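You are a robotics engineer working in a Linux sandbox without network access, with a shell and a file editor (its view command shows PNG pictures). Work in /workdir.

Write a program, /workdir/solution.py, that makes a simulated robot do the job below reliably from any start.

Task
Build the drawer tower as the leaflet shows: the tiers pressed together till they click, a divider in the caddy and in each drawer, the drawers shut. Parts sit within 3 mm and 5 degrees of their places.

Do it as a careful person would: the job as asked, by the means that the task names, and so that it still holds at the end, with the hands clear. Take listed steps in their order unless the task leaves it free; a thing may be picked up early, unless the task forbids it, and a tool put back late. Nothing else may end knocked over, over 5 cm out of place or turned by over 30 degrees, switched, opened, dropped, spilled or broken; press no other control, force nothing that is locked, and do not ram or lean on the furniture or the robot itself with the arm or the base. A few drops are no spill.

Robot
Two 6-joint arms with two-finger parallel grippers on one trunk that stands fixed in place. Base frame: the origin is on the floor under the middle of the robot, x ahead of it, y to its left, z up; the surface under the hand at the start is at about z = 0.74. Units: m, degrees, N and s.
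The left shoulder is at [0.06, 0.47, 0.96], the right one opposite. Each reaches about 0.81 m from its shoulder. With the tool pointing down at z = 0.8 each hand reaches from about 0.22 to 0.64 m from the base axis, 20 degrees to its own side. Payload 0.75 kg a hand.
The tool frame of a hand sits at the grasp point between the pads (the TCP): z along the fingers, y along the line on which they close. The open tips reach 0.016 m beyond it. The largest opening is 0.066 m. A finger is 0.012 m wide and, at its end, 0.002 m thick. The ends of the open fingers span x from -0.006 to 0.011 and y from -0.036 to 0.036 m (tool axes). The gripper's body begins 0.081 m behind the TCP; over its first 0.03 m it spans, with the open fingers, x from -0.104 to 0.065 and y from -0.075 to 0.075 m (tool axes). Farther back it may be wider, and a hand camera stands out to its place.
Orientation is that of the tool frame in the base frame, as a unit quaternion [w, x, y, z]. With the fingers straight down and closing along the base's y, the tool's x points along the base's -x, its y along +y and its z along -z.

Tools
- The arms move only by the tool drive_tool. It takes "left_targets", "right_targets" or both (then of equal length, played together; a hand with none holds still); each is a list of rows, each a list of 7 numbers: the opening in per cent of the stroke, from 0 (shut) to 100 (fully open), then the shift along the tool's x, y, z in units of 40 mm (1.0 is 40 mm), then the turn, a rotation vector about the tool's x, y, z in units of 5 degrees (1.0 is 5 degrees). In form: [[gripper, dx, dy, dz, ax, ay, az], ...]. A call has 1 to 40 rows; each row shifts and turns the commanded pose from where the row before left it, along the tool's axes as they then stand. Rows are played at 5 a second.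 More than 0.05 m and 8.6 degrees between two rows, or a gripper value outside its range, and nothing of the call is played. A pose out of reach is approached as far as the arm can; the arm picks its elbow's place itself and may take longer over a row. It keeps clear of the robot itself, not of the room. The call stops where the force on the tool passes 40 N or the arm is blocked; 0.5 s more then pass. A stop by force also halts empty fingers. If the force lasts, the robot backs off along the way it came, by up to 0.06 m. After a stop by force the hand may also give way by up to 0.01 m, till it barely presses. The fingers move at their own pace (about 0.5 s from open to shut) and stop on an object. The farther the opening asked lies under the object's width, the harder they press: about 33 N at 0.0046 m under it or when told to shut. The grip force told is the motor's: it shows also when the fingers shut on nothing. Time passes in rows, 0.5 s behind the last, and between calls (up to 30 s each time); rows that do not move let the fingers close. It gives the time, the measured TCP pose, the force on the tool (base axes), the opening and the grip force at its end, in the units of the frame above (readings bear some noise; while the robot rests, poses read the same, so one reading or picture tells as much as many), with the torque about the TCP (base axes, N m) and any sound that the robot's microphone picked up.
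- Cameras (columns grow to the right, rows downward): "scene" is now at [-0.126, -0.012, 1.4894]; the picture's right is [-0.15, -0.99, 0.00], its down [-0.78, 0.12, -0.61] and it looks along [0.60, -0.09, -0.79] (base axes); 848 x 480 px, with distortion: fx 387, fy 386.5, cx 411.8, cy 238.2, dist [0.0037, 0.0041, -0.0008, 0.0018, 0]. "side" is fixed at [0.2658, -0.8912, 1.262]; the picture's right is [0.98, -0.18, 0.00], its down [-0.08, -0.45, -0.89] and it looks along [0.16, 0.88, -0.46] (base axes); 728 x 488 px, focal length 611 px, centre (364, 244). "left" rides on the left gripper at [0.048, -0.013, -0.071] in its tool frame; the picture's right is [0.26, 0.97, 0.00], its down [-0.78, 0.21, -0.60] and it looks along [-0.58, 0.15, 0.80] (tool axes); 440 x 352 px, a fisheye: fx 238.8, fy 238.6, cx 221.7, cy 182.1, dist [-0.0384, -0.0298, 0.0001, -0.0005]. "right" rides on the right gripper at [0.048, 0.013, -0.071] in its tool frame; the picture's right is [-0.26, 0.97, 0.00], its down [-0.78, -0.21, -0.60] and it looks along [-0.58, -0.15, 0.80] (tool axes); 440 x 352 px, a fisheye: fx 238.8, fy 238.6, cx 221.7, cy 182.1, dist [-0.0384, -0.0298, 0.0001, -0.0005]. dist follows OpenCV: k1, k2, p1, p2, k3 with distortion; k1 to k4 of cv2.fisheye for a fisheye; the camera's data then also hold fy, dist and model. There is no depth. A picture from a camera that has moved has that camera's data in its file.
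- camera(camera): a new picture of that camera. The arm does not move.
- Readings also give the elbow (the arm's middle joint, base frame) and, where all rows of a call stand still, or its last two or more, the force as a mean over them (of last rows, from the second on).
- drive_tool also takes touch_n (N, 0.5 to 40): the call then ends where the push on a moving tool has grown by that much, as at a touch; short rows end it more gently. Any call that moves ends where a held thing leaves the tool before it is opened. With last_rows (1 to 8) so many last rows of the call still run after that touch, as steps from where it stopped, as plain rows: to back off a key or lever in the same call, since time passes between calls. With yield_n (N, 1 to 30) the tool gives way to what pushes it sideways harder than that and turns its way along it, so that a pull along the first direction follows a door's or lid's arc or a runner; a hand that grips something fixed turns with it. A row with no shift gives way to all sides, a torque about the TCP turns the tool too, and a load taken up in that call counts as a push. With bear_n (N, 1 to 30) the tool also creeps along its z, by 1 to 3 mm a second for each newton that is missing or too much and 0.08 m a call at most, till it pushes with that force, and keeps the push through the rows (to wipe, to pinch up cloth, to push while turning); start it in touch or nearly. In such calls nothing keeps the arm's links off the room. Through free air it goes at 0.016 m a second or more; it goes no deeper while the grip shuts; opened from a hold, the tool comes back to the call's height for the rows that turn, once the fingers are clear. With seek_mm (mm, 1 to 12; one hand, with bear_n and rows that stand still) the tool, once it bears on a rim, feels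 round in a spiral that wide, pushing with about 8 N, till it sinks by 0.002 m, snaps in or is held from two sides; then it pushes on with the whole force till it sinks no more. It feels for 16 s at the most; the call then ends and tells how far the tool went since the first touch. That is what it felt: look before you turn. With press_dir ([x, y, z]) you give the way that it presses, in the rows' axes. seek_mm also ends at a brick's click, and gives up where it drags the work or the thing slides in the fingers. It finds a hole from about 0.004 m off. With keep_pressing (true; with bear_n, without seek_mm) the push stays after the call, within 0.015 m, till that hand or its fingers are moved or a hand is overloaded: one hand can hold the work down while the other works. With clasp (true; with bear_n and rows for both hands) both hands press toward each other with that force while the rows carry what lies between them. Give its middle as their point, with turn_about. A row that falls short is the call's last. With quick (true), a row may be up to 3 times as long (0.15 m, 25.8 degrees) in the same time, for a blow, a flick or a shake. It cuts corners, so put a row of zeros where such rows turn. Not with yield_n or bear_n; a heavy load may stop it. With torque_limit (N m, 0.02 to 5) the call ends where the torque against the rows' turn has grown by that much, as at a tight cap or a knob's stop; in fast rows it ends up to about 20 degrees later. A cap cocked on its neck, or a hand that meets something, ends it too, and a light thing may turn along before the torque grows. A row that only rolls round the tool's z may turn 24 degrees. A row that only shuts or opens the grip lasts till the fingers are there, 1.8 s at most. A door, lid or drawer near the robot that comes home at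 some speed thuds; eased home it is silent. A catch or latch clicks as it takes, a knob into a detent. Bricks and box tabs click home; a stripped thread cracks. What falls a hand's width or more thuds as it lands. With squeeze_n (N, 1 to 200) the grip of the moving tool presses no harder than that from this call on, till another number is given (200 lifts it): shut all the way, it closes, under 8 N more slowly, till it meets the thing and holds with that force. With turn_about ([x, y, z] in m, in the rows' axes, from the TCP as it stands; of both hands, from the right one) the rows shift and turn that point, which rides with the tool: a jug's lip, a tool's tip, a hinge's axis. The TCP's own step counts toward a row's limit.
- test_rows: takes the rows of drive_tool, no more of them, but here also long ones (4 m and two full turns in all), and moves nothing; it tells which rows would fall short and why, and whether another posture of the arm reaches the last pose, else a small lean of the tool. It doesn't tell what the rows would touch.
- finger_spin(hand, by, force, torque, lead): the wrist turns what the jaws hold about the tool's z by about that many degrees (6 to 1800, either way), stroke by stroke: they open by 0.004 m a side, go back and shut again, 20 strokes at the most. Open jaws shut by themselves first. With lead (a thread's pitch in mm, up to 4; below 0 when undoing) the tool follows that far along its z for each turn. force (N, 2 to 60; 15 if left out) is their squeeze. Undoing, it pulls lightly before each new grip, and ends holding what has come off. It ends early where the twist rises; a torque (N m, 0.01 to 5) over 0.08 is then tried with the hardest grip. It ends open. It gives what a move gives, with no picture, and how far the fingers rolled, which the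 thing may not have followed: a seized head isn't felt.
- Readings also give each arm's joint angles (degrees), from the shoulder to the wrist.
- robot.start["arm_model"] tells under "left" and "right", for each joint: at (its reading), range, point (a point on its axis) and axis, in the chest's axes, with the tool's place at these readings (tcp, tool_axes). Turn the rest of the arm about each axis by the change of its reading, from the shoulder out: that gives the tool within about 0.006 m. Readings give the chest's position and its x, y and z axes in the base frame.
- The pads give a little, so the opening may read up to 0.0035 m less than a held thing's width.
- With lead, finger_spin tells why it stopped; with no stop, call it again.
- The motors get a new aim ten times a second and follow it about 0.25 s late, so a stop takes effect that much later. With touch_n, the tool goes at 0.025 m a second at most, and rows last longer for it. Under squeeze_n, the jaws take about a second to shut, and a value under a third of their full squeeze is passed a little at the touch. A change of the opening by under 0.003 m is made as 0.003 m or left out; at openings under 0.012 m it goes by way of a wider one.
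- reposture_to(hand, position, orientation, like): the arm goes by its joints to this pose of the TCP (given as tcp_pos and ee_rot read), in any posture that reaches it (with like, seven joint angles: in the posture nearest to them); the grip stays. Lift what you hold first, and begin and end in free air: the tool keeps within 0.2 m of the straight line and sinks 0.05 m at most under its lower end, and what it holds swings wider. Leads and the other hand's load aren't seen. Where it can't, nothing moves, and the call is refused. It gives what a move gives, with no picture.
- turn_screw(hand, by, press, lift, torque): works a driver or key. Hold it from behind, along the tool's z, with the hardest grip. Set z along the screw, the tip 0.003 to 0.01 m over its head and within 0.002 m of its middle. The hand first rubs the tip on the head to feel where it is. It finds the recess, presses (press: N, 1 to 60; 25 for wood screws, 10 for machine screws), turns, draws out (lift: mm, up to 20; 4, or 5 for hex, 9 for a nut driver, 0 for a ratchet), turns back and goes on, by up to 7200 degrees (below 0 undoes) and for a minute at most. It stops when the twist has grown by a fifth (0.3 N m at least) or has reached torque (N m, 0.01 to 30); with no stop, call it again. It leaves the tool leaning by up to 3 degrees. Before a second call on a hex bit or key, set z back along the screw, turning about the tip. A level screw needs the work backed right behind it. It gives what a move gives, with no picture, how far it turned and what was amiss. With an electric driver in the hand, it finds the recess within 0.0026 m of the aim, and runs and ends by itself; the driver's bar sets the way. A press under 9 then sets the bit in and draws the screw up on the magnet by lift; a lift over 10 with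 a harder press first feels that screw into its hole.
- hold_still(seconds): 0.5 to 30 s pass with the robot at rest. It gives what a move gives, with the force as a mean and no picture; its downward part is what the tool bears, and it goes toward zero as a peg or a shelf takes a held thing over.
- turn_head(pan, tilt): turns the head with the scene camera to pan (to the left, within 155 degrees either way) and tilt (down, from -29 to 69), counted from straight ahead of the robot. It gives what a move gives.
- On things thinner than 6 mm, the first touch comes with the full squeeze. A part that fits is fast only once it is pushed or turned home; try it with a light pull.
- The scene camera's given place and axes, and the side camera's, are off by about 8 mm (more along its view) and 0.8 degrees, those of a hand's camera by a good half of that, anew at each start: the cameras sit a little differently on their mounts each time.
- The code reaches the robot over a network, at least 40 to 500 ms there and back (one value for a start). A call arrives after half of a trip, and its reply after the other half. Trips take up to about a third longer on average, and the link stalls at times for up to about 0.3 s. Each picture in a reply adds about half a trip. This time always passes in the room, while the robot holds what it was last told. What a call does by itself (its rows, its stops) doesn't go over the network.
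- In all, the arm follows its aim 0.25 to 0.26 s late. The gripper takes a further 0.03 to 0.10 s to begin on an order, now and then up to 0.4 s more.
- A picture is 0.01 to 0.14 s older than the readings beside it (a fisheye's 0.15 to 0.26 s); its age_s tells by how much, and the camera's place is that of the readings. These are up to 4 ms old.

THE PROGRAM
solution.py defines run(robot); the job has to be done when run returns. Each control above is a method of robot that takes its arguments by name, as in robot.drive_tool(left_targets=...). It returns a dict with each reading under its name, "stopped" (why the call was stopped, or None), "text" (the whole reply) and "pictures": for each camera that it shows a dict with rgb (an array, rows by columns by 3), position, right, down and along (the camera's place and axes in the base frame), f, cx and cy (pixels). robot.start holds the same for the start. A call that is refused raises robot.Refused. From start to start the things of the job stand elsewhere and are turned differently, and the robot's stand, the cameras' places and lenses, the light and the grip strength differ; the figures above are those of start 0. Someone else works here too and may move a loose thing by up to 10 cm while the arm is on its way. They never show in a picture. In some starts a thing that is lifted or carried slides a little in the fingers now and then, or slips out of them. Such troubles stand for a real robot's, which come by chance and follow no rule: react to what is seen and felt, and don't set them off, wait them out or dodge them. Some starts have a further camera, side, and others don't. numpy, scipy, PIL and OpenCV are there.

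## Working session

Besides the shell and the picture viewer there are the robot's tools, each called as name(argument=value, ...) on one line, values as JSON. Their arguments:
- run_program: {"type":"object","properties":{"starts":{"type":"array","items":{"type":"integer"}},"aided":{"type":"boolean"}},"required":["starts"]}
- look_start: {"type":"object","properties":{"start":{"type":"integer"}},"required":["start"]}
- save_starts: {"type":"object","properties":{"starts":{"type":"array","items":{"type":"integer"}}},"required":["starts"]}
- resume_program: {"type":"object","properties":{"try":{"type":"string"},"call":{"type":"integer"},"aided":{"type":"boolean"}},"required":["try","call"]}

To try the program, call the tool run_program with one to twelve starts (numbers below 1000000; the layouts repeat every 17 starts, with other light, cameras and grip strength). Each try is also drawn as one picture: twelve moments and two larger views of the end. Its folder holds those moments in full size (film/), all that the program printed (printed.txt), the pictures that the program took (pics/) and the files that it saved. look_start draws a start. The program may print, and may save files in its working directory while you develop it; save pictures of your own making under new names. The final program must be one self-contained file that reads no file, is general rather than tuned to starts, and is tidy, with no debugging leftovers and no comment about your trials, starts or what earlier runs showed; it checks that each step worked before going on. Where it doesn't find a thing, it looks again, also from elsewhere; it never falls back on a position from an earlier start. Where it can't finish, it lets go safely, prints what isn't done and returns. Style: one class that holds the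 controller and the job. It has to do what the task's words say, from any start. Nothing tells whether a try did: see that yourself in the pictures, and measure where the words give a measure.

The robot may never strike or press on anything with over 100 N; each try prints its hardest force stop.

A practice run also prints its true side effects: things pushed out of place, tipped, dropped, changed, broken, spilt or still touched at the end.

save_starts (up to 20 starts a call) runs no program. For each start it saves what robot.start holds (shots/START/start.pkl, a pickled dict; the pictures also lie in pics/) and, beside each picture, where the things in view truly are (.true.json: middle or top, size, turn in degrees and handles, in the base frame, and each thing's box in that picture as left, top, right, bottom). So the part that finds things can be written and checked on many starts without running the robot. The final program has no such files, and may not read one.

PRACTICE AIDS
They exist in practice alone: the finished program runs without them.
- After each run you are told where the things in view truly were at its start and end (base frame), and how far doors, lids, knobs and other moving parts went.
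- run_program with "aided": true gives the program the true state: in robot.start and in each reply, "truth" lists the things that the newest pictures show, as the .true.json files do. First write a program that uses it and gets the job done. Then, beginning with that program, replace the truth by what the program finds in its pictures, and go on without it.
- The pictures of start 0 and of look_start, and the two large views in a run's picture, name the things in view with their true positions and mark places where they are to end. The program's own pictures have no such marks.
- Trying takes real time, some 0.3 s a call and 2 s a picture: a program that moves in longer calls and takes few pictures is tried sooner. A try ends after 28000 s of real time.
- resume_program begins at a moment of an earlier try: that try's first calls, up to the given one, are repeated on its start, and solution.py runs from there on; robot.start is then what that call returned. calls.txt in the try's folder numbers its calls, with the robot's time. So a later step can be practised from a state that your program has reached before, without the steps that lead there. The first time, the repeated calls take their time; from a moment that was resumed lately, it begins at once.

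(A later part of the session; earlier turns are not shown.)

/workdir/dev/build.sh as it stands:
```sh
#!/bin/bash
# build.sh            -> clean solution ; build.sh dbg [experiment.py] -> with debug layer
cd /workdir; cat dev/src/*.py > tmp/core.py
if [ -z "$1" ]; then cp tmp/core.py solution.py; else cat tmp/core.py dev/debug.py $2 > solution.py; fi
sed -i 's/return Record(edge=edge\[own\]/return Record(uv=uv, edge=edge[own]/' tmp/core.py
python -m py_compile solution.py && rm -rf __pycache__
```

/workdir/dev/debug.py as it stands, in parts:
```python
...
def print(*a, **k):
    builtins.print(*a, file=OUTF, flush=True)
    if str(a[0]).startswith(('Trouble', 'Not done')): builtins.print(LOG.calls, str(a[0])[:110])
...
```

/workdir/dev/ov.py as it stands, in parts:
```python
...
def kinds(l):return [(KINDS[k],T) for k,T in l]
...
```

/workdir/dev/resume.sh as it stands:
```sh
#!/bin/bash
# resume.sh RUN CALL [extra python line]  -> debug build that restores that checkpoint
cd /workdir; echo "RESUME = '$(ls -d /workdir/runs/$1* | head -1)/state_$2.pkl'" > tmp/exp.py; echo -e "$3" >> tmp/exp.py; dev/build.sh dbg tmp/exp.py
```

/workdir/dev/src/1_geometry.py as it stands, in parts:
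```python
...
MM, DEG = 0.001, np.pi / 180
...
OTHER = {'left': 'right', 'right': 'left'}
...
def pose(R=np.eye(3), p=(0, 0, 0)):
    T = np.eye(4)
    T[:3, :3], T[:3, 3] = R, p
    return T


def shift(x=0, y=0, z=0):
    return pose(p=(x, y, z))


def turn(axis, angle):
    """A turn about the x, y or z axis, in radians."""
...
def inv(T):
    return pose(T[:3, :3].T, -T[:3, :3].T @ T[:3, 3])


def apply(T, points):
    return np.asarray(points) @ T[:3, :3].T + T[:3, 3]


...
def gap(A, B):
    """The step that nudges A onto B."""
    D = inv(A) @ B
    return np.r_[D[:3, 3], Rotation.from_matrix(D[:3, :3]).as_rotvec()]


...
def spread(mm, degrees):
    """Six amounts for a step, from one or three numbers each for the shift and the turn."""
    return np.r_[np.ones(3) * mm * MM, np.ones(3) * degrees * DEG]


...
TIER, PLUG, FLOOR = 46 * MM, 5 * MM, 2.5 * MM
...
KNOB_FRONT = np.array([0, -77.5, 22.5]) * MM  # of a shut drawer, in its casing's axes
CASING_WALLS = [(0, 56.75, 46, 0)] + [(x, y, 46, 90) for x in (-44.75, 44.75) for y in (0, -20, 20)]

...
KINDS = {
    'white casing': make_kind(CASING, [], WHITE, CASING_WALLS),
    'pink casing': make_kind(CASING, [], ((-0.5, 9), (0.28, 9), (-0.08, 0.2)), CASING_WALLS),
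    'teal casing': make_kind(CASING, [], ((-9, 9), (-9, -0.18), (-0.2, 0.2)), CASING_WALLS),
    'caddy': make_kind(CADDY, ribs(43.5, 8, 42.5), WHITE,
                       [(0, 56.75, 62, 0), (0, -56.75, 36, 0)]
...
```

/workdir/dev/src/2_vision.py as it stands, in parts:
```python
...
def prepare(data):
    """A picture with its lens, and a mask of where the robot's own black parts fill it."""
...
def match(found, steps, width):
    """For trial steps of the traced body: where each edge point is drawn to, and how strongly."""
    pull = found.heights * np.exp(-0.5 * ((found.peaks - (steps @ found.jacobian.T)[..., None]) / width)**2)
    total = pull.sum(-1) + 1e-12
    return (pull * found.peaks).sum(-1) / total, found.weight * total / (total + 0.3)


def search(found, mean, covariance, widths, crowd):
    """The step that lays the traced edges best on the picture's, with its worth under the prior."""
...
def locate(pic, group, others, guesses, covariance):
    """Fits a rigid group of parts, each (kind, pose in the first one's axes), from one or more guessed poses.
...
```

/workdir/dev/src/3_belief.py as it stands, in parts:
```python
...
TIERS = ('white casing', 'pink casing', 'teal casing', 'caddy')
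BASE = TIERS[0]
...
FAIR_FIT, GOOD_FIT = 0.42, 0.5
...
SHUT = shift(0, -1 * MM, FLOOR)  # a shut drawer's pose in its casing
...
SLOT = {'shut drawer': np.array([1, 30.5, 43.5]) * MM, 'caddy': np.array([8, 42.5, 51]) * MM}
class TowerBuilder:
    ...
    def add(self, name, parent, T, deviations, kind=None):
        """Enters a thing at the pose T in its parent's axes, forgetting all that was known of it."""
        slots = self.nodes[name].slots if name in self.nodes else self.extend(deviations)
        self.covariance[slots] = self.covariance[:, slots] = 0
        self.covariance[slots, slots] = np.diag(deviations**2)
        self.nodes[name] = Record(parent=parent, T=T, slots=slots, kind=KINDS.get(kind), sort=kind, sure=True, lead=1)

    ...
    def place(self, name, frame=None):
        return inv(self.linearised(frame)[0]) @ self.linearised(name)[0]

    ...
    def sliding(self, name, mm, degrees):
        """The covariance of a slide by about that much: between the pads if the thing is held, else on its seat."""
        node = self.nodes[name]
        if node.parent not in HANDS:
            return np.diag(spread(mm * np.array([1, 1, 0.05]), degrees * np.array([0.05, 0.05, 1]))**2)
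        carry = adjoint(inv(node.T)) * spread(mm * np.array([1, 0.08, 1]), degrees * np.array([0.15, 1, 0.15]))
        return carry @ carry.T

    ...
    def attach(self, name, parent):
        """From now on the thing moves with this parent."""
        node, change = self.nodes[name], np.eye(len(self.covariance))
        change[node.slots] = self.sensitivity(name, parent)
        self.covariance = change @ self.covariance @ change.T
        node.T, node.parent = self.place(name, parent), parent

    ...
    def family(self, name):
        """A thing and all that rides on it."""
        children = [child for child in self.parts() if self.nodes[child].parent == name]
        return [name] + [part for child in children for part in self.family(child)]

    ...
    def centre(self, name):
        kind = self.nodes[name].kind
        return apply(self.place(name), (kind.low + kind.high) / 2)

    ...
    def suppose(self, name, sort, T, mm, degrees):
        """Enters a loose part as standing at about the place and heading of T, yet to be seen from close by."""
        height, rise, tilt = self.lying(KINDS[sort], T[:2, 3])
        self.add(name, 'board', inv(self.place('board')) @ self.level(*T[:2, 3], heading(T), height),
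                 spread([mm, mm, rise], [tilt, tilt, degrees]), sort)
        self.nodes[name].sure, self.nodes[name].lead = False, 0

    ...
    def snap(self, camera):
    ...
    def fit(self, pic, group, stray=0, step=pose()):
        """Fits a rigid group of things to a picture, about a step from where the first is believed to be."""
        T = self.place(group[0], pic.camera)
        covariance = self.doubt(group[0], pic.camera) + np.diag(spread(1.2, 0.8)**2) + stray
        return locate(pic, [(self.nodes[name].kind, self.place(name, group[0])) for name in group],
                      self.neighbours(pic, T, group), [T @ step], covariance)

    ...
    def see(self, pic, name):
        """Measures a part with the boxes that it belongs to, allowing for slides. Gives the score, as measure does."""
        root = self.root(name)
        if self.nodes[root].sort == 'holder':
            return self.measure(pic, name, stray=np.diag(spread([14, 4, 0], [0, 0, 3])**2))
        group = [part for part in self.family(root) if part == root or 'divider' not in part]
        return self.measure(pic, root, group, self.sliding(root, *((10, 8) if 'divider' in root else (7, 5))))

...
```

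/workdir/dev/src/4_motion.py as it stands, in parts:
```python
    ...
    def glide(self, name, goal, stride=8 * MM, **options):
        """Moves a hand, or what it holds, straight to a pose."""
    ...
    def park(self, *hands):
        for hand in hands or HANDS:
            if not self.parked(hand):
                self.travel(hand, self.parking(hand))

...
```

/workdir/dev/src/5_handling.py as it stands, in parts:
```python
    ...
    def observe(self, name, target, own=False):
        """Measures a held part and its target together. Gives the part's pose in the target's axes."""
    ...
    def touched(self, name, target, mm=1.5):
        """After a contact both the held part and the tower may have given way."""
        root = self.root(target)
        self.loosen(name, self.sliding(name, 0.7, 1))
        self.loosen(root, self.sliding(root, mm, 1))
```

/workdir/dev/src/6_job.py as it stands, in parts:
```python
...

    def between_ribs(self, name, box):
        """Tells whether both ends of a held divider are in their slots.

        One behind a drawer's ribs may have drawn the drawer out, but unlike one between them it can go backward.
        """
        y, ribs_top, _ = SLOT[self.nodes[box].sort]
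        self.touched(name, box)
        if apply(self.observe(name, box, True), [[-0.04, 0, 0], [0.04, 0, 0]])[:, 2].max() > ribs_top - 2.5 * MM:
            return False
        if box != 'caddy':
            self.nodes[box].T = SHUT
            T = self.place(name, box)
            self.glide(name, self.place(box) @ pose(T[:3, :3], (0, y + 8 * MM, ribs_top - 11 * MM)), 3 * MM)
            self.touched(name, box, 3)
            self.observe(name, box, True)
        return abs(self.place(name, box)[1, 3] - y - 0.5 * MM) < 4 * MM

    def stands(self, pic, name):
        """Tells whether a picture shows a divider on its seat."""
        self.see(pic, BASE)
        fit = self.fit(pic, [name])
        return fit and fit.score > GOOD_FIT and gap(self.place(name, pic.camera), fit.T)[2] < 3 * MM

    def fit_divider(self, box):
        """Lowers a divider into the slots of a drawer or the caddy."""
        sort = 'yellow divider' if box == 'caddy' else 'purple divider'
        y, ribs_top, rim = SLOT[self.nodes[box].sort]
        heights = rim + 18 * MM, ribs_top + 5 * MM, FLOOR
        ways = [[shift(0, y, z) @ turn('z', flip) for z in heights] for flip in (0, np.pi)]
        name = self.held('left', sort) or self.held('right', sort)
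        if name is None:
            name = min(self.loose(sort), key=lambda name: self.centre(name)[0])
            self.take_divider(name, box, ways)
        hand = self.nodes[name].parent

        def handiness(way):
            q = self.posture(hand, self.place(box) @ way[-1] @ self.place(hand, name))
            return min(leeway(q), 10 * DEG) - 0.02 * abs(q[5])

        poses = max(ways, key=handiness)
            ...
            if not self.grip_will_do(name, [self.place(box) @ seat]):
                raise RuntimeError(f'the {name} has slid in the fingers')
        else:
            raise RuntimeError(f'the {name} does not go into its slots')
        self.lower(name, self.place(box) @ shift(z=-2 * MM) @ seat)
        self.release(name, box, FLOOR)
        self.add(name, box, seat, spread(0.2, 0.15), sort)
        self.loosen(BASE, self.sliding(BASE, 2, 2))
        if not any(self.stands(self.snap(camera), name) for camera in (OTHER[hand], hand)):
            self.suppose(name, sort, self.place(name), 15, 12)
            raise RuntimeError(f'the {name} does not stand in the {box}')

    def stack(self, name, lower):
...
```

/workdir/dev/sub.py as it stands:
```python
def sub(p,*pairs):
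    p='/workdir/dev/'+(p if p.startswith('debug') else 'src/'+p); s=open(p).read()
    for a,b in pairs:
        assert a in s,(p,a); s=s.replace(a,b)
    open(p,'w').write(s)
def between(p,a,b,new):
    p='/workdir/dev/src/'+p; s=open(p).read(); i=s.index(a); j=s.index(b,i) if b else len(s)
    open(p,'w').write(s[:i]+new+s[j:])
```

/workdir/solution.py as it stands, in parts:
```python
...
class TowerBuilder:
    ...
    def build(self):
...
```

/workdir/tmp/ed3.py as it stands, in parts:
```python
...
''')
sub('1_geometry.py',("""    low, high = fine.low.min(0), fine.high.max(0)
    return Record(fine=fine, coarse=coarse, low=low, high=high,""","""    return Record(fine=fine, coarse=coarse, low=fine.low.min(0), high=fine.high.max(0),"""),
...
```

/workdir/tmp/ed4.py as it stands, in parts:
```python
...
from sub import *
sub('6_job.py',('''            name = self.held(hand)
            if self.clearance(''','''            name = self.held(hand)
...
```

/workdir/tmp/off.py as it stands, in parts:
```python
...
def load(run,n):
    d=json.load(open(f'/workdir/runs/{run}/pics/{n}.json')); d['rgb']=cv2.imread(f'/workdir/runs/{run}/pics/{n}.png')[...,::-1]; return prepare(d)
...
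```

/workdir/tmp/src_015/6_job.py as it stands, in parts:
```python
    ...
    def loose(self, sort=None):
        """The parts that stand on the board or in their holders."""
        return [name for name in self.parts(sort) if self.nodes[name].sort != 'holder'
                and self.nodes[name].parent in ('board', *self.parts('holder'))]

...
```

```bash
cd /workdir && for r in 018_start2 034_start62 036_start80; do echo == $r; grep -n -B6 -A8 "divider.*slipped out" runs/$r/dbg.txt | cut -c1-170 | head -24; done; ls -d runs/0[2-4]*_* | wc -l
```

```text
== 018_start2
259-Trouble: the left arm stopped: stopped in row 5 (left hand): the force on the tool passed its limit at 40 N (the readings are from after the stop); the commanded pose
260-- c560 get_clear []
261-   !! 561 ['stopped in row 8 (left hand): the force on the tool passed its limit at 40 N (the readings are from after the stop); the commanded pose is now the measure
262-Trouble: the left arm stopped: stopped in row 8 (left hand): the force on the tool passed its limit at 40 N (the readings are from after the stop); the commanded pose
263-- c561 get_clear []
264-   !! 562 ['stopped in row 7 (left hand): the held thing left the tool; the commanded pose is now the measured one']
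265:Trouble: the purple divider 3 has slipped out of the fingers.
266-- c562 get_clear []
267-  c564 p88 f221 scene caddy: ok 0.66/44 s193 [-0. -0.  0. -0. -0. -0.] sd [0.4 1.  1.  0.2 0.2 0.2] T [-0.3 -5.3  1.9] -1.5 0.4/0
268-- c564 find ['white casing']
269-- c564 inspect ['white casing']
270-  c566 p89 f222 left  white casing: ok 0.45/146 0.51/161 s37 [14.6  2.  -0.6  0.2 -1.6 -0.6] sd [3.7 3.  3.7 0.4 0.6 0.5] T [13.2  2.6  1.7] -2.2 0.6/0
271-  c568 p90 f224 left  white casing: ok 0.59/305 0.59/276 s81 [ 6.9  2.1 -0.   1.1 -0.7  1.2] sd [3.2 3.  3.8 0.5 0.5 0.5] T [12.5  2.6  2.3] -2.3 0.7/0
272-- c568 inspect ['purple divider 3']
273-  c570 p91 f226 left  purple divider 3: ok 0.62/25 s1 [-7.   7.5  0.3  0.   0.  -0.4] sd [15.6 15.6  4.4  0.6  0.5 12. ] T [ 5.7  4.1 -0. ] -0.0 0.1/0
== 034_start62
342-  c507 p118 f299 left  purple divider 3: ok 0.88/26 s0 [-0.2 -0.   0.1 -0.1 -0.  -0.1] sd [2.7 2.6 4.5 1.2 0.5 1.5] T [-5.3 -1.7 -1. ] -0.0 0.1/0
343-- c517 pick ['purple divider 3']
344-  c519 p119 f300 left  purple divider 3: ok 0.82/19 s4 [-12.1   0.5   0.5   0.1  -0.    0.2] sd [6.2 3.3 4.4 1.5 0.5 2.3] T [-4.9  1.4 -1.1] 0.4 0.2/0
345-  c521 p120 f301 left  purple divider 3: ok 0.82/24 s1 [-1.1  0.5 -1.1  0.  -0.1 -0.3] sd [2.5 2.1 3.3 1.3 0.5 0.7] T [-5.   0.5 -1.1] 0.1 0.1/0
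346-- c527 draw_out ['purple divider 3', 'left']
347-   !! 540 ['stopped in row 3 (left hand): the held thing left the tool; the commanded pose is now the measured one']
348:Trouble: the purple divider 3 has slipped out of the fingers.
349-== get_clear: call 542 t 909.9
350-  c546 p121 f302 scene caddy: ok 0.73/36 s3 [-0.1 -0.1  0.1  0.  -0.  -0. ] sd [0.3 0.9 0.9 0.2 0.3 0.2] T [-5.3 -1.2 -0.1] -0.7 0.9/0
351-- c546 find ['white casing']
352-- c546 inspect ['white casing']
353-  c548 p122 f303 right white casing: ok 0.66/207 0.66/207 s2 [ 0.5  1.2 -0.7  0.3 -0.1 -0.6] sd [3.1 3.1 4.  0.5 0.5 0.6] T [-4.7  0.3 -0.4] 0.2 0.1/0
354-- c548 inspect ['purple divider 3']
355-  c550 p123 f305 left  purple divider 3: ok 0.45/36 0.45/36 s2 [-14.5  17.8  -1.5   1.4  -0.5  -3.8] sd [16.  16.2  6.7  4.   4.  12. ] T [13.8 75.8 -5.1] 2.9 1.3/0
356-- c550 fit_divider ['drawer 2']
--
387-  c623 p136 f327 left  purple divider 3: NO 0.19/17 0.31/39 s0 [0. 0. 0. 0. 0. 0.] sd [11.3  1.3  8.6  1.6 10.6  1.6] T [ 6.6 21.5  0.8] 9.7 41.3/3
388-   !! 626 ['stopped in row 5 (left hand): the force on the tool passed its limit at 40 N (the readings are from after the stop); the commanded pose is now the measure
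389-Trouble: the left arm stopped: stopped in row 5 (left hand): the force on the tool passed its limit at 40 N (the readings are from after the stop); the commanded pose
390-== get_clear: call 626 t 1063.2
391-  c627 p137 f329 left  purple divider 3: NO 0.23/36 0.22/33 s0 [0. 0. 0. 0. 0. 0.] sd [13.5  1.6 10.   2.  13.3  2. ] T [ 4.1 22.8  2.1] 12.2 34.6/2
392-   !! 628 ['stopped in row 5 (left hand): the held thing left the tool; the commanded pose is now the measured one']
393:Trouble: the purple divider 3 has slipped out of the fingers.
394-== get_clear: call 628 t 1065.7
== 036_start80
77-    r = super().drive(hand, path, *a, **k)
78-  File "solution.py", line 971, in drive
79-    self.check_grips()
80-    ~~~~~~~~~~~~~~~~^^
81-  File "solution.py", line 982, in check_grips
82-    raise RuntimeError(f'the {name} has slipped out of the fingers')
83:RuntimeError: the purple divider 3 has slipped out of the fingers
84-
85-== end: call 93 t 215.1
86-cpu 27.353618378 pics 27
142
```

```bash
cd /workdir && cp solution.py dev/solution_049.py && cat > tmp/exp.py <<'EOF'
def experiment(b):
    att = b.attempt
    def attempt(step, *a):
        if b.done >= 7: raise KeyError('enough')
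        return att(step, *a)
    b.attempt = attempt
    b.build()
EOF
dev/build.sh dbg tmp/exp.py
```

```text
(no output)
```

run_program(starts=[156], aided=true)

```text
start 156: the program ran to its end; ended at 683 s after 404 calls; force stops 0; side effects: none; picture: runs/050_start156/film.png
truly, at the start (base frame, m): small cream drawer middle [0.343, 0.215, 0.773], turned -84.0 degrees; low purple divider middle [0.467, 0.212, 0.767], turned -87.0 degrees; small cream drawer middle [0.293, 0.39, 0.773], turned 173.0 degrees; low purple divider middle [0.514, 0.215, 0.767], turned -87.0 degrees; small cream drawer middle [0.487, 0.414, 0.773], turned -14.0 degrees; low purple divider middle [0.562, 0.217, 0.767], turned -87.0 degrees; tall yellow divider middle [0.533, -0.095, 0.776], turned -87.0 degrees; pink casing middle [0.345, -0.244, 0.778], turned 99.0 degrees; teal casing middle [0.325, 0.047, 0.778], turned 161.0 degrees; white brush caddy middle [0.632, -0.264, 0.784], turned -169.0 degrees; grey work board middle [0.435, 0.055, 0.752], turned -87.0 degrees; white casing middle [0.48, 0.058, 0.778], turned -87.0 degrees
truly, at the end (base frame, m): small cream drawer middle [0.355, 0.005, 0.781], turned 179.0 degrees; low purple divider middle [0.354, -0.008, 0.778], turned -1.0 degrees; small cream drawer middle [0.354, 0.003, 0.827], turned 178.0 degrees; low purple divider middle [0.353, -0.01, 0.825], turned -2.0 degrees; small cream drawer middle [0.487, 0.414, 0.773], turned -14.0 degrees; low purple divider middle [0.562, 0.217, 0.767], turned -87.0 degrees; tall yellow divider middle [0.533, -0.095, 0.776], turned -87.0 degrees; pink casing middle [0.354, -0.01, 0.825], turned 178.0 degrees; teal casing middle [0.478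, -0.239, 0.779], turned 180.0 degrees; white brush caddy middle [0.633, -0.264, 0.784], turned -170.0 degrees; white casing middle [0.354, -0.01, 0.778], turned 178.0 degrees; grey work board middle [0.435, 0.055, 0.752], turned -87.0 degrees
KeyError: 'enough'
```

```bash
cd /workdir && cat > tmp/off2.py <<'EOF'
from off import *
D=None
for n,z in (('340_left',60),('346_left',48),('347_left',48),('354_left',35),('360_left',22),('363_left',20)):
    pic=load('049_start156',n)
    T=inv(pic.read)@shift(.347,-.028,.804)@turn('z',177*DEG)
    grp=[(KINDS['pink casing'],pose()),(KINDS['white casing'],shift(z=-TIER))]
    fs=[locate(pic,grp,[],[T],np.diag(spread(10,4)**2)) for _ in range(3)]
    f=max(fs,key=lambda f:f.score)
    f=locate(pic,grp+[(KINDS['shut drawer'],SHUT)],[],[f.T],np.diag(spread(2,1)**2))
    oth=[(k,f.T@l) for k,l in grp]
    dv=locate(pic,[(KINDS['purple divider'],pose())],oth,[f.T@SHUT@shift(0,-2*MM,z*MM) if D is None else D],np.diag(spread([2,4,3],2)**2) if D is None else np.diag(spread(1.2,.8)**2))
    D=dv.T
    drs=[locate(pic,[(KINDS['drawer'],pose())],oth+[(KINDS['purple divider'],D)],[f.T@shift(y=-o*MM)@SHUT],np.diag(spread([.7,.2,.3],.4)**2)) for o in range(-2,9)]
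    print(n,'%.2f'%f.score,f"| {dv.score:.2f}/{dv.size:.0f} {gap(f.T@SHUT,dv.T)/spread(1,1)}",' '.join('%.2f'%d.score for d in drs))
EOF
cd tmp && python off2.py
```

```text
340_left 0.75 | 0.76/35 [ 1.3 -2.7 57.9 -1.8  1.5 -0.9] 0.48 0.43 0.57 0.57 0.52 0.34 0.38 0.48 0.20 0.20 0.25
346_left 0.74 | 0.75/36 [ 1.3 -1.9 52.6 -2.7  1.6 -0.8] 0.54 0.50 0.63 0.63 0.58 0.37 0.42 0.51 0.24 0.24 0.28
347_left 0.74 | 0.76/35 [ 1.1 -2.  52.1 -2.4  1.7 -0.9] 0.55 0.52 0.64 0.61 0.58 0.40 0.42 0.56 0.24 0.27 0.30
354_left 0.65 | 0.73/35 [-0.4 -1.7 37.2 -0.3  3.1 -1.1] 0.19 0.40 0.54 0.51 0.64 0.66 0.51 0.46 0.28 0.30 0.14
360_left 0.66 | 0.48/29 [ 0.5  3.2 23.6 -1.2  2.8 -0.7] 0.19 0.18 0.19 0.62 0.58 0.61 0.71 0.72 0.73 0.57 0.59
363_left 0.69 | 0.43/29 [-0.3  8.9 21.8 -1.5  2.7 -0.6] 0.24 0.19 0.19 0.61 0.61 0.64 0.68 0.74 0.74 0.64 0.66
```

```bash
cd /workdir && cat > tmp/stackstat.py <<'EOF'
import glob,re,sys
for f in sorted(glob.glob(f'/workdir/runs/{sys.argv[1]}*/dbg.txt')):
    L=open(f).read().split('\n'); inside=False
    for i,l in enumerate(L):
        if l.startswith('- ') and ' stack ' in l: inside=True; rels=[]; name=l.split("'")[1]; c=l.split()[1]
        if inside and l.startswith('> '): rels.append(l)
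        if inside and 'release' in l and rels:
            inside=False; bad=any('on the rim' in x for x in L[i:i+5])
            m=next(x for x in L[i:i+5] if ' p' in x and ' f' in x)
            offs=[re.search(r'off (.*)',r).group(1) for r in rels]
            print(f[-11:-8],c,name[:4],'BAD' if bad else '   ',offs[0],offs[-1],'| after',re.search(r' s\d+ (\[.*?\])',m).group(1) if bad else '', m.split()[-1] if bad else '')
EOF
python tmp/stackstat.py 048
```

```text
136 c173 pink     [-0.   0.6  0.5] [-0.   0.3 -0.3] | after  
136 c326 teal     [-0.1  0.5  0.7] [-0.3  1.1 -0. ] | after  
136 c516 cadd     [0.2 0.7 0.8] [ 0.2  0.3 -0. ] | after  
137 c215 pink BAD [ 1.4 -3.3  2.6] [ 1.6 -3.8  2.4] | after [-0.6 -0.1  4.3 -0.7  2.6 -0. ] 2.6/3
137 c256 pink     [ 0.7 -0.1  1. ] [ 0.3 -0.1  1. ] | after  
137 c447 teal BAD [0.1 1.1 1. ] [1.  1.2 1.1] | after [ 0.3 -2.   5.9 -5.7  5.7 -0.4] 8.1/8
137 c486 teal     [0.2 1.2 2. ] [0.5 2.1 1.6] | after  
137 c694 cadd     [ 0.3 -0.9  0.9] [ 0.3 -0.6  0.4] | after  
138 c241 pink     [ 0.1 -3.   0.6] [-0.2 -2.3  0.5] | after  
138 c446 teal     [-0.6 -0.8  0.1] [-1.3 -1.4 -0.5] | after  
138 c631 cadd     [-0.2  0.9 -0.5] [0.4 0.4 0.2] | after  
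140 c318 pink BAD [-0.2 -1.3  0.2] [ 0.5 -1.9  2. ] | after [ 0.4  3.1  2.8 -0.1  3.  -0. ] 2.6/3
140 c356 pink     [1.3 1.5 0.1] [0.5 1.3 0. ] | after  
140 c499 teal BAD [0.6 1.  3. ] [ 0.1 -2.6  4.5] | after [-1.4  3.9 -1.4 -0.8  3.2  0.1] 3.4/3
140 c541 teal     [-1.2 -0.5 -0.8] [-1.6 -0.7 -0.9] | after  
140 c740 cadd     [-0.2 -0.2 -0.6] [ 0.2  0.2 -0.7] | after  
142 c193 pink     [0.1 1.2 0. ] [-0.7 -0.2  1.2] | after  
142 c360 teal     [-0.2  0.   0.6] [-0.6  0.   0.3] | after  
142 c532 cadd     [-0.3  0.6  0.1] [-0.9  0.5 -0.4] | after  
143 c184 pink     [1.4 2.  0.7] [0.6 0.4 0.6] | after  
143 c355 teal     [0.2 2.1 0.5] [ 0.3  1.4 -0.2] | after  
143 c512 cadd     [ 0.4  0.9 -0.6] [-0.8  0.7  0.2] | after  
146 c215 pink     [ 0.8 -0.   0.1] [ 0.9 -0.4  0.9] | after  
146 c385 teal     [ 0.8  0.5 -0.1] [0.9 0.8 0.9] | after  
146 c577 cadd     [-0.6 -0.7  0.8] [-0.4 -0.   1.3] | after  
147 c191 pink     [-0.7 -0.7  0.1] [-1.1  0.3  0.2] | after  
147 c380 teal     [0.9 0.2 1. ] [1.4 1.2 1. ] | after  
147 c559 cadd     [-0.   0.6  0.5] [0.  0.3 1. ] | after  
148 c161 pink     [0.5 0.5 0.2] [ 0.3  1.4 -0.1] | after  
148 c361 teal     [0.6 0.2 1.6] [0.1 0.4 1. ] | after  
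148 c544 cadd     [ 0.6 -0.4  0.6] [ 0.5 -0.2  0.3] | after  
149 c180 pink BAD [ 2.1 -3.5  1.5] [ 1.3 -3.1  2. ] | after [ 0.8  3.1  3.1 -0.1  3.3  0. ] 3.3/3
149 c219 pink     [ 0.1  2.1 -2.6] [ 0.3  1.9 -2.4] | after  
149 c369 teal BAD [0.2 2.9 0.4] [ 0.2  2.1 -0.6] | after [ 0.2  2.1  2.9 -2.6  4.6  0.1] 5.6/6
149 c410 teal     [-0.3  2.7  0.7] [-0.3  2.3  0.4] | after  
149 c629 cadd     [-0.1  0.2  0.4] [-0.3  0.4  0.5] | after  
150 c197 pink     [ 0.6  1.  -0. ] [0.3 0.1 0.3] | after  
150 c368 teal     [-0.1  0.4 -0.1] [0.3 1.2 0.1] | after  
150 c535 cadd     [-1.1  0.8 -0.5] [-0.5  1.3 -0.7] | after  
151 c184 pink     [ 0.2 -0.3  0.4] [-0.2 -0.6  0.4] | after  
151 c395 teal     [-1.1  1.5 -0.4] [ 1.7 -1.8  2.9] | after  
151 c643 cadd     [0.7 0.  0.5] [-0.1 -0.2  0.1] | after  
```

```bash
cd /workdir && cat > tmp/ribbench.py <<'EOF'
import sys,re; sys.path.insert(0,'/workdir/dev')
from ov import *
np.set_printoptions(precision=1,suppress=True,linewidth=200)
def sight(L,p,scan=False):
    fs=[f for f in L['fits'] if f['pic']==p]; pic=prepare(L['pics'][p][0])
    t=next(f for f in fs if f['group'][0][0]=='white casing'); d=next(f for f in fs if 'divider' in f['group'][0][0])
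    grp=[g for g in t['group'] if 'drawer' not in g[0]]; top=max(t['group'],key=lambda g:g[1][2,3])
    a=locate(pic,kinds(grp),kinds(t['others'])+[(KINDS[k],t['guesses'][0]@T) for k,T in t['group'] if 'drawer' in k],t['guesses'],t['cov']+np.diag(spread([4,4,0],[0,0,3])**2))
    b=locate(pic,kinds(d['group']),kinds(d['others']),d['guesses'],d['cov']+np.diag(spread([1,4,2],2)**2))
    if not(a and b): return 'None'
    ends=apply(inv(a.T@top[1])@b.T,[[-.037,0,.012],[.037,0,.012]])*1e3
    s=f"{a.score:.2f} {b.score:.2f} y{ends[:,1]} z{ends[:,2].mean()-12:.0f}"
    if scan and 'drawer' in top[0]:
        oth=[(KINDS[k],a.T@T) for k,T in grp]+[(KINDS['purple divider'],b.T)]
        drs=[locate(pic,[(KINDS['drawer'],pose())],oth,[a.T@shift(y=-o*MM)@top[1]],np.diag(spread([.7,.6,.3],.4)**2)) for o in range(0,13,2)]
        s+=' '+''.join('%3.0f'%(100*d.score) for d in drs)
    return s
for f in sorted(glob.glob(f'/workdir/runs/{sys.argv[1]}*/dbg.txt')):
    T=open(f).read().split('\n'); inside=False; L=load(f.split('/')[-2])
    for i,l in enumerate(T):
        if l.startswith('- ') and 'fit_divider' in l: inside=True
        m=re.match(r'  c\d+ p(\d+)',l)
        if m: p=int(m.group(1))
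        if inside and 'release' in l:
            inside=False
            try: print(f[-11:-8],sight(L,p-1),'|',sight(L,p+1),'|',sight(L,p,True),flush=True)
            except StopIteration: print('skip')
EOF
python tmp/ribbench.py 048
```

```text
136 0.82 0.71 y[-0.1 -0.8] z19 | 0.82 0.82 y[-0.5 -0.3] z2 | 0.73 0.84 y[0.2 0.2] z18  80 80 79 40 49 54 53
136 0.67 0.80 y[1.9 1.3] z19 | 0.68 0.81 y[-1.4 -1. ] z3 | 0.81 0.65 y[2.3 2.2] z20  71 72 71 24 28 27 38
136 0.72 0.78 y[2.2 1.9] z19 | 0.75 0.83 y[-1.3 -1. ] z3 | 0.76 0.68 y[2.  1.8] z19  78 78 76 18 26 24 30
136 0.73 0.80 y[9.2 8. ] z29 | 0.78 0.77 y[9. 9.] z3 | 0.78 0.77 y[7.2 7.5] z30
137 0.79 0.73 y[1.1 1. ] z20 | 0.75 0.82 y[-2.1 -1.7] z2 | 0.83 0.63 y[1.8 1.7] z20  75 74 71 28 28 28 29
137 0.75 0.75 y[0.9 1.1] z19 | 0.75 0.84 y[0.2 0.2] z2 | 0.67 0.62 y[1.8 1.8] z19  71 72 33 34 19 19 20
137 0.67 0.77 y[1.7 1.3] z20 | 0.68 0.81 y[-0.4 -0.3] z2 | 0.73 0.66 y[1.7 1.6] z20  80 78 70 28 17 15 16
137 0.68 0.83 y[9.3 8.4] z35 | 0.73 0.80 y[7.1 7.4] z3 | 0.74 0.78 y[7.2 7.3] z36
138 0.78 0.70 y[1.7 1.2] z18 | 0.77 0.82 y[-0.6 -0.2] z2 | 0.76 0.50 y[1.7 2. ] z18  69 69 44 43 25 21 22
138 0.70 0.72 y[1.5 1.2] z19 | 0.71 0.78 y[-0.1 -0.2] z2 | 0.71 0.57 y[4.6 4.2] z16  74 74 59 39 36 44 44
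138 0.73 0.78 y[1.  1.4] z20 | 0.75 0.85 y[-0.3 -0.3] z2 | 0.67 0.65 y[2.4 1.8] z21  76 74 39 43 18 23 21
138 0.66 0.78 y[9. 8.] z27 | 0.74 0.75 y[8.8 9.6] z2 | 0.74 0.69 y[7.5 7.4] z29
140 0.77 0.68 y[2.3 3.3] z19 | 0.78 0.82 y[-0.7 -1.5] z2 | 0.80 0.75 y[4.5 4.9] z17  63 67 40 40 37 37 42
140 0.70 0.80 y[2.6 2. ] z21 | 0.72 0.82 y[0.8 1.1] z3 | 0.60 0.56 y[1.6 1.7] z22  69 69 36 36 18 29 28
140 0.74 0.81 y[1.8 1.7] z19 | 0.73 0.85 y[0.5 0.3] z3 | 0.65 0.54 y[2.1 2.3] z19  67 66 37 40 24 25 26
140 0.77 0.85 y[8.4 8.1] z34 | 0.79 0.79 y[8.7 8.7] z2 | 0.78 0.83 y[7.3 7.1] z35
142 0.76 0.78 y[1.9 1.7] z25 | 0.81 0.80 y[-1.4 -1. ] z3 | 0.86 0.63 y[2.1 2. ] z25  76 75 75 24 26 36 35
142 0.71 0.71 y[1.9 1.9] z17 | 0.77 0.82 y[0.1 0.3] z2 | 0.79 0.57 y[2.2 2. ] z17  70 70 38 23 23 30 30
142 0.72 0.77 y[1.7 0.8] z19 | 0.74 0.84 y[-1.  -1.7] z2 | 0.66 0.58 y[2. 2.] z19  77 77 36 20 26 25 25
142 0.73 0.87 y[8.1 7.2] z33 | 0.79 0.86 y[8.2 9. ] z3 | 0.76 0.76 y[7.3 7.1] z33
143 0.83 0.77 y[1.3 1.7] z19 | 0.85 0.83 y[-0.9 -0.3] z2 | 0.71 0.65 y[2.2 2. ] z20  64 64 34 43 20 21 23
143 0.68 0.78 y[2.1 1.6] z22 | 0.67 0.80 y[-0.  -0.3] z2 | 0.73 0.55 y[3.8 3.6] z18  60 56 34 34 34 35 35
143 0.72 0.74 y[1.7 1. ] z17 | 0.74 0.84 y[-0.6 -0.7] z2 | 0.58 0.56 y[4.3 4.2] z14  47 46 45 27 27 26 28
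143 0.69 0.73 y[10.  10.3] z32 | 0.75 0.66 y[9.3 8.2] z2 | 0.75 0.73 y[7.4 7.5] z33
146 0.84 0.76 y[ 0.3 -0.2] z17 | 0.83 0.75 y[-0.1  0.2] z2 | 0.81 0.60 y[2.7 2.8] z15  73 72 19 26 25 34 33
146 0.65 0.72 y[1.9 1.5] z20 | 0.66 0.83 y[0.6 0.7] z3 | 0.70 0.59 y[2.1 1.7] z20  67 67 66 11 21 22 26
146 0.69 0.68 y[1.6 1.6] z18 | 0.72 0.77 y[-0.8 -0. ] z2 | 0.73 0.59 y[2.1 1.8] z18  76 73 69 19 14 15 15
146 0.70 0.85 y[8.6 7.6] z34 | 0.72 0.84 y[8.3 8.9] z2 | 0.78 0.80 y[7.3 7.1] z34
147 0.85 0.74 y[1.9 1.1] z23 | 0.84 0.80 y[-0.9 -0.9] z3 | 0.84 0.59 y[2.1 1.8] z23  76 75 73 19 26 19 26
147 0.74 0.79 y[1.7 1.5] z23 | 0.75 0.80 y[0.2 0. ] z3 | 0.74 0.61 y[2.1 2. ] z23  64 65 67 21 24 30 30
147 0.76 0.78 y[1.  1.3] z18 | 0.77 0.83 y[-0.2 -0.3] z2 | 0.73 0.59 y[2.  1.9] z19  73 71 30 30 22 19 20
147 0.75 0.82 y[9.2 8.3] z33 | 0.71 0.83 y[8.3 8.7] z2 | 0.75 0.75 y[7.3 7.5] z34
148 0.84 0.74 y[0.5 0.4] z21 | 0.83 0.70 y[0.2 0.1] z2 | 0.73 0.63 y[2.2 1.6] z22  70 70 42 33 21 22 23
148 0.67 0.76 y[2.1 2.3] z24 | 0.69 0.82 y[-0.2 -0.3] z2 | 0.69 0.53 y[1.7 1.9] z22  52 52 43 42 30 29 29
148 0.70 0.83 y[2.  2.1] z24 | 0.72 0.85 y[-0.1 -0.1] z2 | 0.68 0.47 y[2. 2.] z22  47 47 47 37 29 29 26
148 0.67 0.79 y[9.8 9.6] z32 | 0.64 0.77 y[8.5 8.5] z2 | 0.66 0.72 y[7.4 8.1] z34
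149 0.79 0.73 y[1.8 1.1] z21 | 0.80 0.77 y[-1.3 -1. ] z2 | 0.82 0.52 y[2.4 1.8] z21  74 75 75 39 21 28 29
149 0.61 0.72 y[2.4 1.6] z19 | 0.59 0.79 y[-0.8 -0.8] z3 | 0.71 0.53 y[2.2 2.1] z18  71 71 70 43 24 24 28
149 0.60 0.71 y[3.3 2.7] z20 | 0.68 0.79 y[-1.7 -0.7] z3 | 0.72 0.59 y[2.  1.9] z19  78 78 48 48 23 29 19
149 0.69 0.81 y[10.   9.4] z34 | 0.75 0.78 y[8.6 8.9] z2 | 0.83 0.81 y[7.4 7.5] z36
150 0.79 0.68 y[0.1 1.1] z20 | 0.78 0.76 y[-0.5 -0.2] z2 | 0.67 0.71 y[2.9 2.5] z20  79 79 77 40 44 52 51
150 0.62 0.72 y[0.6 0. ] z18 | 0.62 0.79 y[1.5 1.3] z3 | 0.79 0.65 y[2.3 2.2] z20  65 65 40 27 26 26 26
150 0.71 0.73 y[1.6 1.8] z21 | 0.68 0.76 y[-1.1 -1.1] z3 | 0.71 0.72 y[1.9 2. ] z22  64 63 36 24 24 28 30
150 0.69 0.79 y[10.9 10.9] z28 | 0.73 0.79 y[9.2 9.3] z2 | 0.81 0.75 y[8.  8.7] z30
151 0.83 0.81 y[1.4 1.5] z18 | 0.84 0.83 y[-1.2 -0.6] z3 | 0.79 0.59 y[1.9 1.9] z18  69 66 35 38 17 19 21
151 0.65 0.81 y[1.8 1.2] z19 | 0.68 0.85 y[0.2 0.2] z3 | 0.65 0.59 y[5.3 5. ] z13  36 35 26 25 24 24 23
151 0.66 0.79 y[1.5 2.1] z21 | 0.74 0.84 y[0.4 0.4] z3 | 0.72 0.53 y[2.  2.3] z21  70 68 28 24 24 20 19
151 0.71 0.82 y[9.6 8.1] z33 | 0.77 0.78 y[8.9 9.8] z2 | 0.75 0.75 y[7.4 7.6] z34
```

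```bash
cd /workdir && cat > tmp/e.py <<'EOF'
import sys; sys.path.insert(0,'/workdir/dev')
from sub import *
between('6_job.py', "    def between_ribs(", "    def fit_divider(", '''    def sight(self, pic, name, box):
        """A divider's pose in its box as this picture alone shows it; None if it does not show both."""
        tower = self.fit(pic, [part for part in self.family(BASE) if part in TIERS], self.sliding(BASE, 4, 3))
        divider = self.fit(pic, [name], np.diag(spread([1, 4, 2], 2)**2))
        if tower and divider and tower.score > FAIR_FIT and divider.score > GOOD_FIT:
            return inv(tower.T @ self.place(box, BASE)) @ divider.T
        return None

    def between_ribs(self, name, box):
        """Tells whether both ends of a held divider are in their slots, by the belief and by a look of its own.

        One behind a drawer's ribs may have drawn the drawer out, but unlike one between them it can go backward.
        """
        y, ribs_top, _ = SLOT[self.nodes[box].sort]
        self.touched(name, box)
        if apply(self.observe(name, box, True), DIVIDER_ENDS)[:, 2].max() > ribs_top - 2.5 * MM:
            return False
        if box != 'caddy':
            self.nodes[box].T = SHUT
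            T = self.place(name, box)
            self.glide(name, self.place(box) @ pose(T[:3, :3], (0, y + 8 * MM, ribs_top - 11 * MM)), 3 * MM)
            self.touched(name, box, 3)
            self.observe(name, box, True)
        poses = self.place(name, box), self.sight(self.snap(OTHER[self.nodes[name].parent]), name, box)
        return all(T is None or abs(apply(T, DIVIDER_ENDS)[:, 1] - y - 0.5 * MM).max() < 3.7 * MM for T in poses)

    def check_divider(self, name, box, cameras):
        """Looks at a divider that has been let go. Unless it stands in its slots, it counts as loose again."""
        for camera in cameras:
            pic = self.snap(camera)
            self.see(pic, BASE)
            T = self.sight(pic, name, box)
            if T is not None:
                break
        else:
            self.suppose(name, self.nodes[name].sort, self.place(name), 15, 12)
            raise RuntimeError(f'the {name} does not stand in the {box}')
        behind = apply(T, DIVIDER_ENDS)[:, 1].max() - SLOT[self.nodes[box].sort][0]
        if T[2, 3] > FLOOR + 3 * MM or behind > 4 * MM:
            self.add(name, box, T, spread(1, 1), self.nodes[name].sort)
            self.attach(name, 'board')
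            raise RuntimeError(f'the {name} is not in its slots')

''')
sub('6_job.py',
("""        if not any(self.stands(self.snap(camera), name) for camera in (OTHER[hand], hand)):
            self.suppose(name, sort, self.place(name), 15, 12)
            raise RuntimeError(f'the {name} does not stand in the {box}')
""", """        self.check_divider(name, box, (OTHER[hand], hand))
"""),
("name = min(self.loose(sort), key=lambda name: self.centre(name)[0])", "name = min(self.loose(sort), key=lambda name: (self.nodes[name].parent != 'board', self.centre(name)[0]))"))
sub('1_geometry.py', ("CASING_WALLS = ", "DIVIDER_ENDS = np.array([[-39, 0, 0], [39, 0, 0]]) * MM\nCASING_WALLS = "))
EOF
python tmp/e.py && dev/build.sh && python dev/lint.py; grep "^==" runs/050_start156/dbg.txt; grep "^==" runs/048_start150/dbg.txt
```

```text
== find_parts []: call 0 t 0
== found_tower []: call 29 t 102.3
== add_drawer ['white casing']: call 76 t 185.6
== add_divider ['white casing']: call 125 t 279.4
== add_tier ['pink casing', 'white casing']: call 252 t 426.0
== add_drawer ['pink casing']: call 300 t 514.0
== add_divider ['pink casing']: call 348 t 595.1
== end: call 404 t 683.1
== find_parts []: call 0 t 0
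== found_tower []: call 28 t 90.2
== add_drawer ['white casing']: call 98 t 228.1
== add_divider ['white casing']: call 143 t 327.9
== add_tier ['pink casing', 'white casing']: call 195 t 438.2
== add_drawer ['pink casing']: call 243 t 543.1
== add_divider ['pink casing']: call 314 t 681.5
== add_tier ['teal casing', 'pink casing']: call 366 t 796.4
== add_drawer ['teal casing']: call 409 t 895.7
== add_divider ['teal casing']: call 451 t 998.5
== return_board []: call 532 t 1167.1
== add_tier ['caddy', 'teal casing']: call 534 t 1174.1
== add_divider ['caddy']: call 583 t 1273.3
== finish []: call 627 t 1358.8
== end: call 656 t 1440.8
```

```bash
cd /workdir && sed -n '/== add_divider \[.white/,/== add_tier/p' runs/050_start156/dbg.txt | grep -v "^  c" | cut -c1-110; cat > tmp/hack.txt <<'EOF'
def experiment(b):
    right = SLOT['shut drawer'].copy(); SLOT['shut drawer'] = right + [9 * MM, 0, 0]
    ribs, sight, first = b.between_ribs, b.sight, [1]
    def between(name, box):
        SLOT['shut drawer'] = right
        ok = ribs(name, box); print('>>> ribs', ok)
        return bool(first and first.pop()) or ok
    def sighted(*a):
        T = sight(*a); print('>>> sight', None if T is None else apply(T, DIVIDER_ENDS).ravel() * 1e3); return T
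    b.between_ribs, b.sight = between, sighted
    b.attempt(b.add_divider, 'teal casing')
    b.park(); b.snap('scene')
EOF
dev/resume.sh 048_start150 451 "$(cat tmp/hack.txt)"
```

```text
== add_divider ['white casing']: call 125 t 279.4
- c127 fit_divider ['drawer 3']
- c127 pick ['purple divider 2']
> c144 rel [ 0.2 -0.8 54.4 -1.4 -1.1 -0.2] off [ 0.9 -0.6 -0.1]
- c144 align ['purple divider 2', 'drawer 3']
> c147 rel [-0.5 -1.  47.2 -1.5 -0.6  0.3] off [0.2 0.2 0.6]
- c148 align ['purple divider 2', 'drawer 3']
> c157 rel [-0.8  0.7 35.2 -1.6 -0.8 -0.3] off [-0.1  2.  -3.3]
> c163 rel [-1.5 -0.2 38.7 -1.6 -1.  -0.1] off [ 0.2  2.4 -1.8]
> c169 rel [-1.9 -1.9 31.5  1.2 -1.1  2.6] off [-1.4  2.1  0. ]
> c172 rel [ 3.6 -4.4 49.1 -0.6 -2.2  1.8] off [ 0.6  1.7 -0.4]
- c172 align ['purple divider 2', 'drawer 3']
> c178 rel [ 0.7 -1.6 50.  -0.4  0.4  0.3] off [0.5 1.5 0.5]
- c179 align ['purple divider 2', 'drawer 3']
> c189 rel [-1.4 -0.1 39.9  0.9  1.8 -0.1] off [0.9 1.8 1.4]
> c193 rel [ 0.9 -1.3 37.   0.8  1.3 -0. ] off [0.  2.4 1.5]
> c202 rel [  2.3   1.3  27.9  -0.6 -10.   -1.5] off [1.7 1.5 2.2]
> c205 rel [  3.2  -0.5  35.   -2.5 -12.   -0.9] off [ 3.1  3.1 -0.8]
- c205 align ['purple divider 2', 'drawer 3']
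> c211 rel [-0.1 -4.9 46.6  0.6  0.6  0.3] off [1.8 1.9 1.1]
- c212 align ['purple divider 2', 'drawer 3']
> c221 rel [ 0.8 -4.4 32.4  2.5  1.6 -0.3] off [1.  0.9 0.9]
> c225 rel [ 1.2 -3.  36.4  0.3 -0.  -0.2] off [1.  0.9 0.9]
> c234 rel [-0.3  1.1 22.2  0.1  0.1 -0.1] off [0.7 0.1 0.7]
> c237 rel [ 0.3  1.7 17.  -0.2 -0.3  0.6] off [ 0.3 -0.2  0.5]
- c241 release ['purple divider 2', 'drawer 3']
- c244 shut ['white casing']
== add_tier ['pink casing', 'white casing']: call 252 t 426.0
```

resume_program(try="048_start150", call=451, aided=true)

```text
start 150: the program ran to its end; ended at 1358 s after 182 calls; force stops 0; side effects: none; picture: runs/051_start150/film.png
truly, at the start (base frame, m): small cream drawer middle [0.345, 0.104, 0.773], turned -175.0 degrees; low purple divider middle [0.491, 0.121, 0.767], turned -98.0 degrees; small cream drawer middle [0.443, 0.285, 0.773], turned -147.0 degrees; low purple divider middle [0.539, 0.114, 0.767], turned -98.0 degrees; small cream drawer middle [0.6, 0.233, 0.773], turned -112.0 degrees; low purple divider middle [0.586, 0.108, 0.767], turned -98.0 degrees; tall yellow divider middle [0.499, -0.193, 0.776], turned -98.0 degrees; pink casing middle [0.338, -0.323, 0.778], turned -78.0 degrees; teal casing middle [0.323, -0.067, 0.778], turned 176.0 degrees; white brush caddy middle [0.498, -0.389, 0.786], turned -46.0 degrees; white casing middle [0.475, -0.033, 0.778], turned -98.0 degrees; grey work board middle [0.43, -0.027, 0.752], turned -98.0 degrees
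truly, at the end (base frame, m): small cream drawer middle [0.335, 0.01, 0.781], turned -179.0 degrees; low purple divider middle [0.335, -0.003, 0.778], turned 1.0 degrees; small cream drawer middle [0.334, 0.01, 0.827], turned -179.0 degrees; low purple divider middle [0.335, -0.004, 0.825], turned 1.0 degrees; small cream drawer middle [0.334, 0.009, 0.873], turned -179.0 degrees; low purple divider middle [0.334, -0.005, 0.871], turned 1.0 degrees; tall yellow divider middle [0.493, -0.186, 0.776], turned -96.0 degrees; pink casing middle [0.334, -0.004, 0.825], turned -179.0 degrees; teal casing middle [0.334, -0.004, 0.871], turned -179.0 degrees; white brush caddy middle [0.498, -0.382, 0.786], turned -45.0 degrees
518 Trouble: the purple divider 3 is not in its slots.
```

```bash
cd /workdir; ls runs | tail -3; grep -v "^  c" runs/051_start150/dbg.txt | cut -c1-120
```

```text
049_start163
050_start156
051_start150
== add_divider ['teal casing']: call 451 t 0
- c453 fit_divider ['drawer 2']
- c453 swing_board []
- c471 pick ['purple divider 3']
> c488 rel [-3.8  9.4 54.5 -1.1 -0.8 -0. ] off [-0.3  0.5  0. ]
- c488 align ['purple divider 3', 'drawer 2']
> c494 rel [-0.9  7.8 49.1 -3.  -0.9  0.3] off [-0.4  0.4  0.6]
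- c495 align ['purple divider 3', 'drawer 2']
> c501 rel [ 1.   8.1 34.9  0.2  0.2 -0.2] off [-0.2 -0.   0.4]
> c507 rel [-0.2 14.1 23.7  0.7  0.1 -0.3] off [ 0.6 -0.1  1.3]
> c510 rel [ 0.9  7.3 14.2 -0.4 -0.   0.1] off [-0.2  0.4  0.7]
>>> sight [-38.33   6.74  13.93  39.67   6.9   14.04]
>>> ribs False
- c515 release ['purple divider 3', 'drawer 2']
>>> sight [-38.75   9.68   2.79  39.24   9.04   3.17]
Trouble: the purple divider 3 is not in its slots.
== get_clear: call 518 t 1133.4
- c521 find ['white casing']
- c521 inspect ['white casing']
- c523 fit_divider ['drawer 2']
- c523 pick ['purple divider 3']
> c540 rel [-2.3  4.7 51.3  1.1  0.5  0.1] off [-0.3  0.4 -0.1]
- c540 align ['purple divider 3', 'drawer 2']
> c543 rel [ 1.6  2.5 49.5  1.3 -0.2  0.4] off [1.4 0.1 0.1]
- c544 align ['purple divider 3', 'drawer 2']
> c550 rel [-1.2  2.5 36.1  2.7 -0.6 -0.2] off [-0.5  0.8 -0.5]
> c559 rel [ 0.8 -4.9 22.6 -0.2  0.  -0.1] off [-0.2  0.2  0.1]
> c562 rel [ 0.7 -4.8 18.7  0.2  0.1 -0.2] off [-1.2  0.2  0.3]
>>> sight [-38.    -0.41  18.89  39.95  -3.26  18.04]
>>> ribs False
> c566 rel [-3.1 -3.6 51.2  0.2 -0.3 -0.2] off [-1.2 -0.5 -0.3]
- c566 align ['purple divider 3', 'drawer 2']
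> c569 rel [-0.1  3.6 49.1  0.9 -0.4 -0.3] off [-0.3 -0.4 -0.4]
- c570 align ['purple divider 3', 'drawer 2']
> c579 rel [ 0.8  3.  35.8 -0.8  0.2 -0.2] off [-1.2  0.3  0.3]
> c586 rel [ 0.7  0.  20.5  0.4 -0.  -0. ] off [-0.3 -0.   0.1]
> c589 rel [ 0.9  1.9 18.8  0.3  0.4 -0.3] off [ 0.  -0.   0.3]
>>> sight [-37.94   5.79  19.07  40.05   5.01  18.45]
>>> ribs False
> c593 rel [-0.5  3.7 50.7  0.4  0.  -0.2] off [-0.6 -0.1 -0.8]
- c593 align ['purple divider 3', 'drawer 2']
> c598 rel [ 1.   3.7 48.6 -0.1 -0.4 -0. ] off [-0.3  0.   0.1]
- c599 align ['purple divider 3', 'drawer 2']
> c605 rel [ 1.9  4.1 34.2 -0.9 -0.1  0. ] off [-0.2  0.5 -0.3]
> c610 rel [ 0.7  0.1 21.3  0.   0.3 -0.1] off [-0.2  1.3 -0.2]
> c613 rel [ 0.7  1.8 20.2 -0.3  0.6 -0.1] off [-0.1  0.  -0.3]
>>> sight [-38.73   5.15  19.82  39.27   4.93  18.91]
>>> ribs True
- c618 release ['purple divider 3', 'drawer 2']
>>> sight [-37.9    3.41   3.05  40.09   2.55   2.09]
- c621 shut ['teal casing']
== end: call 633 t 1356.5
cpu 24.239410907 pics 63
```

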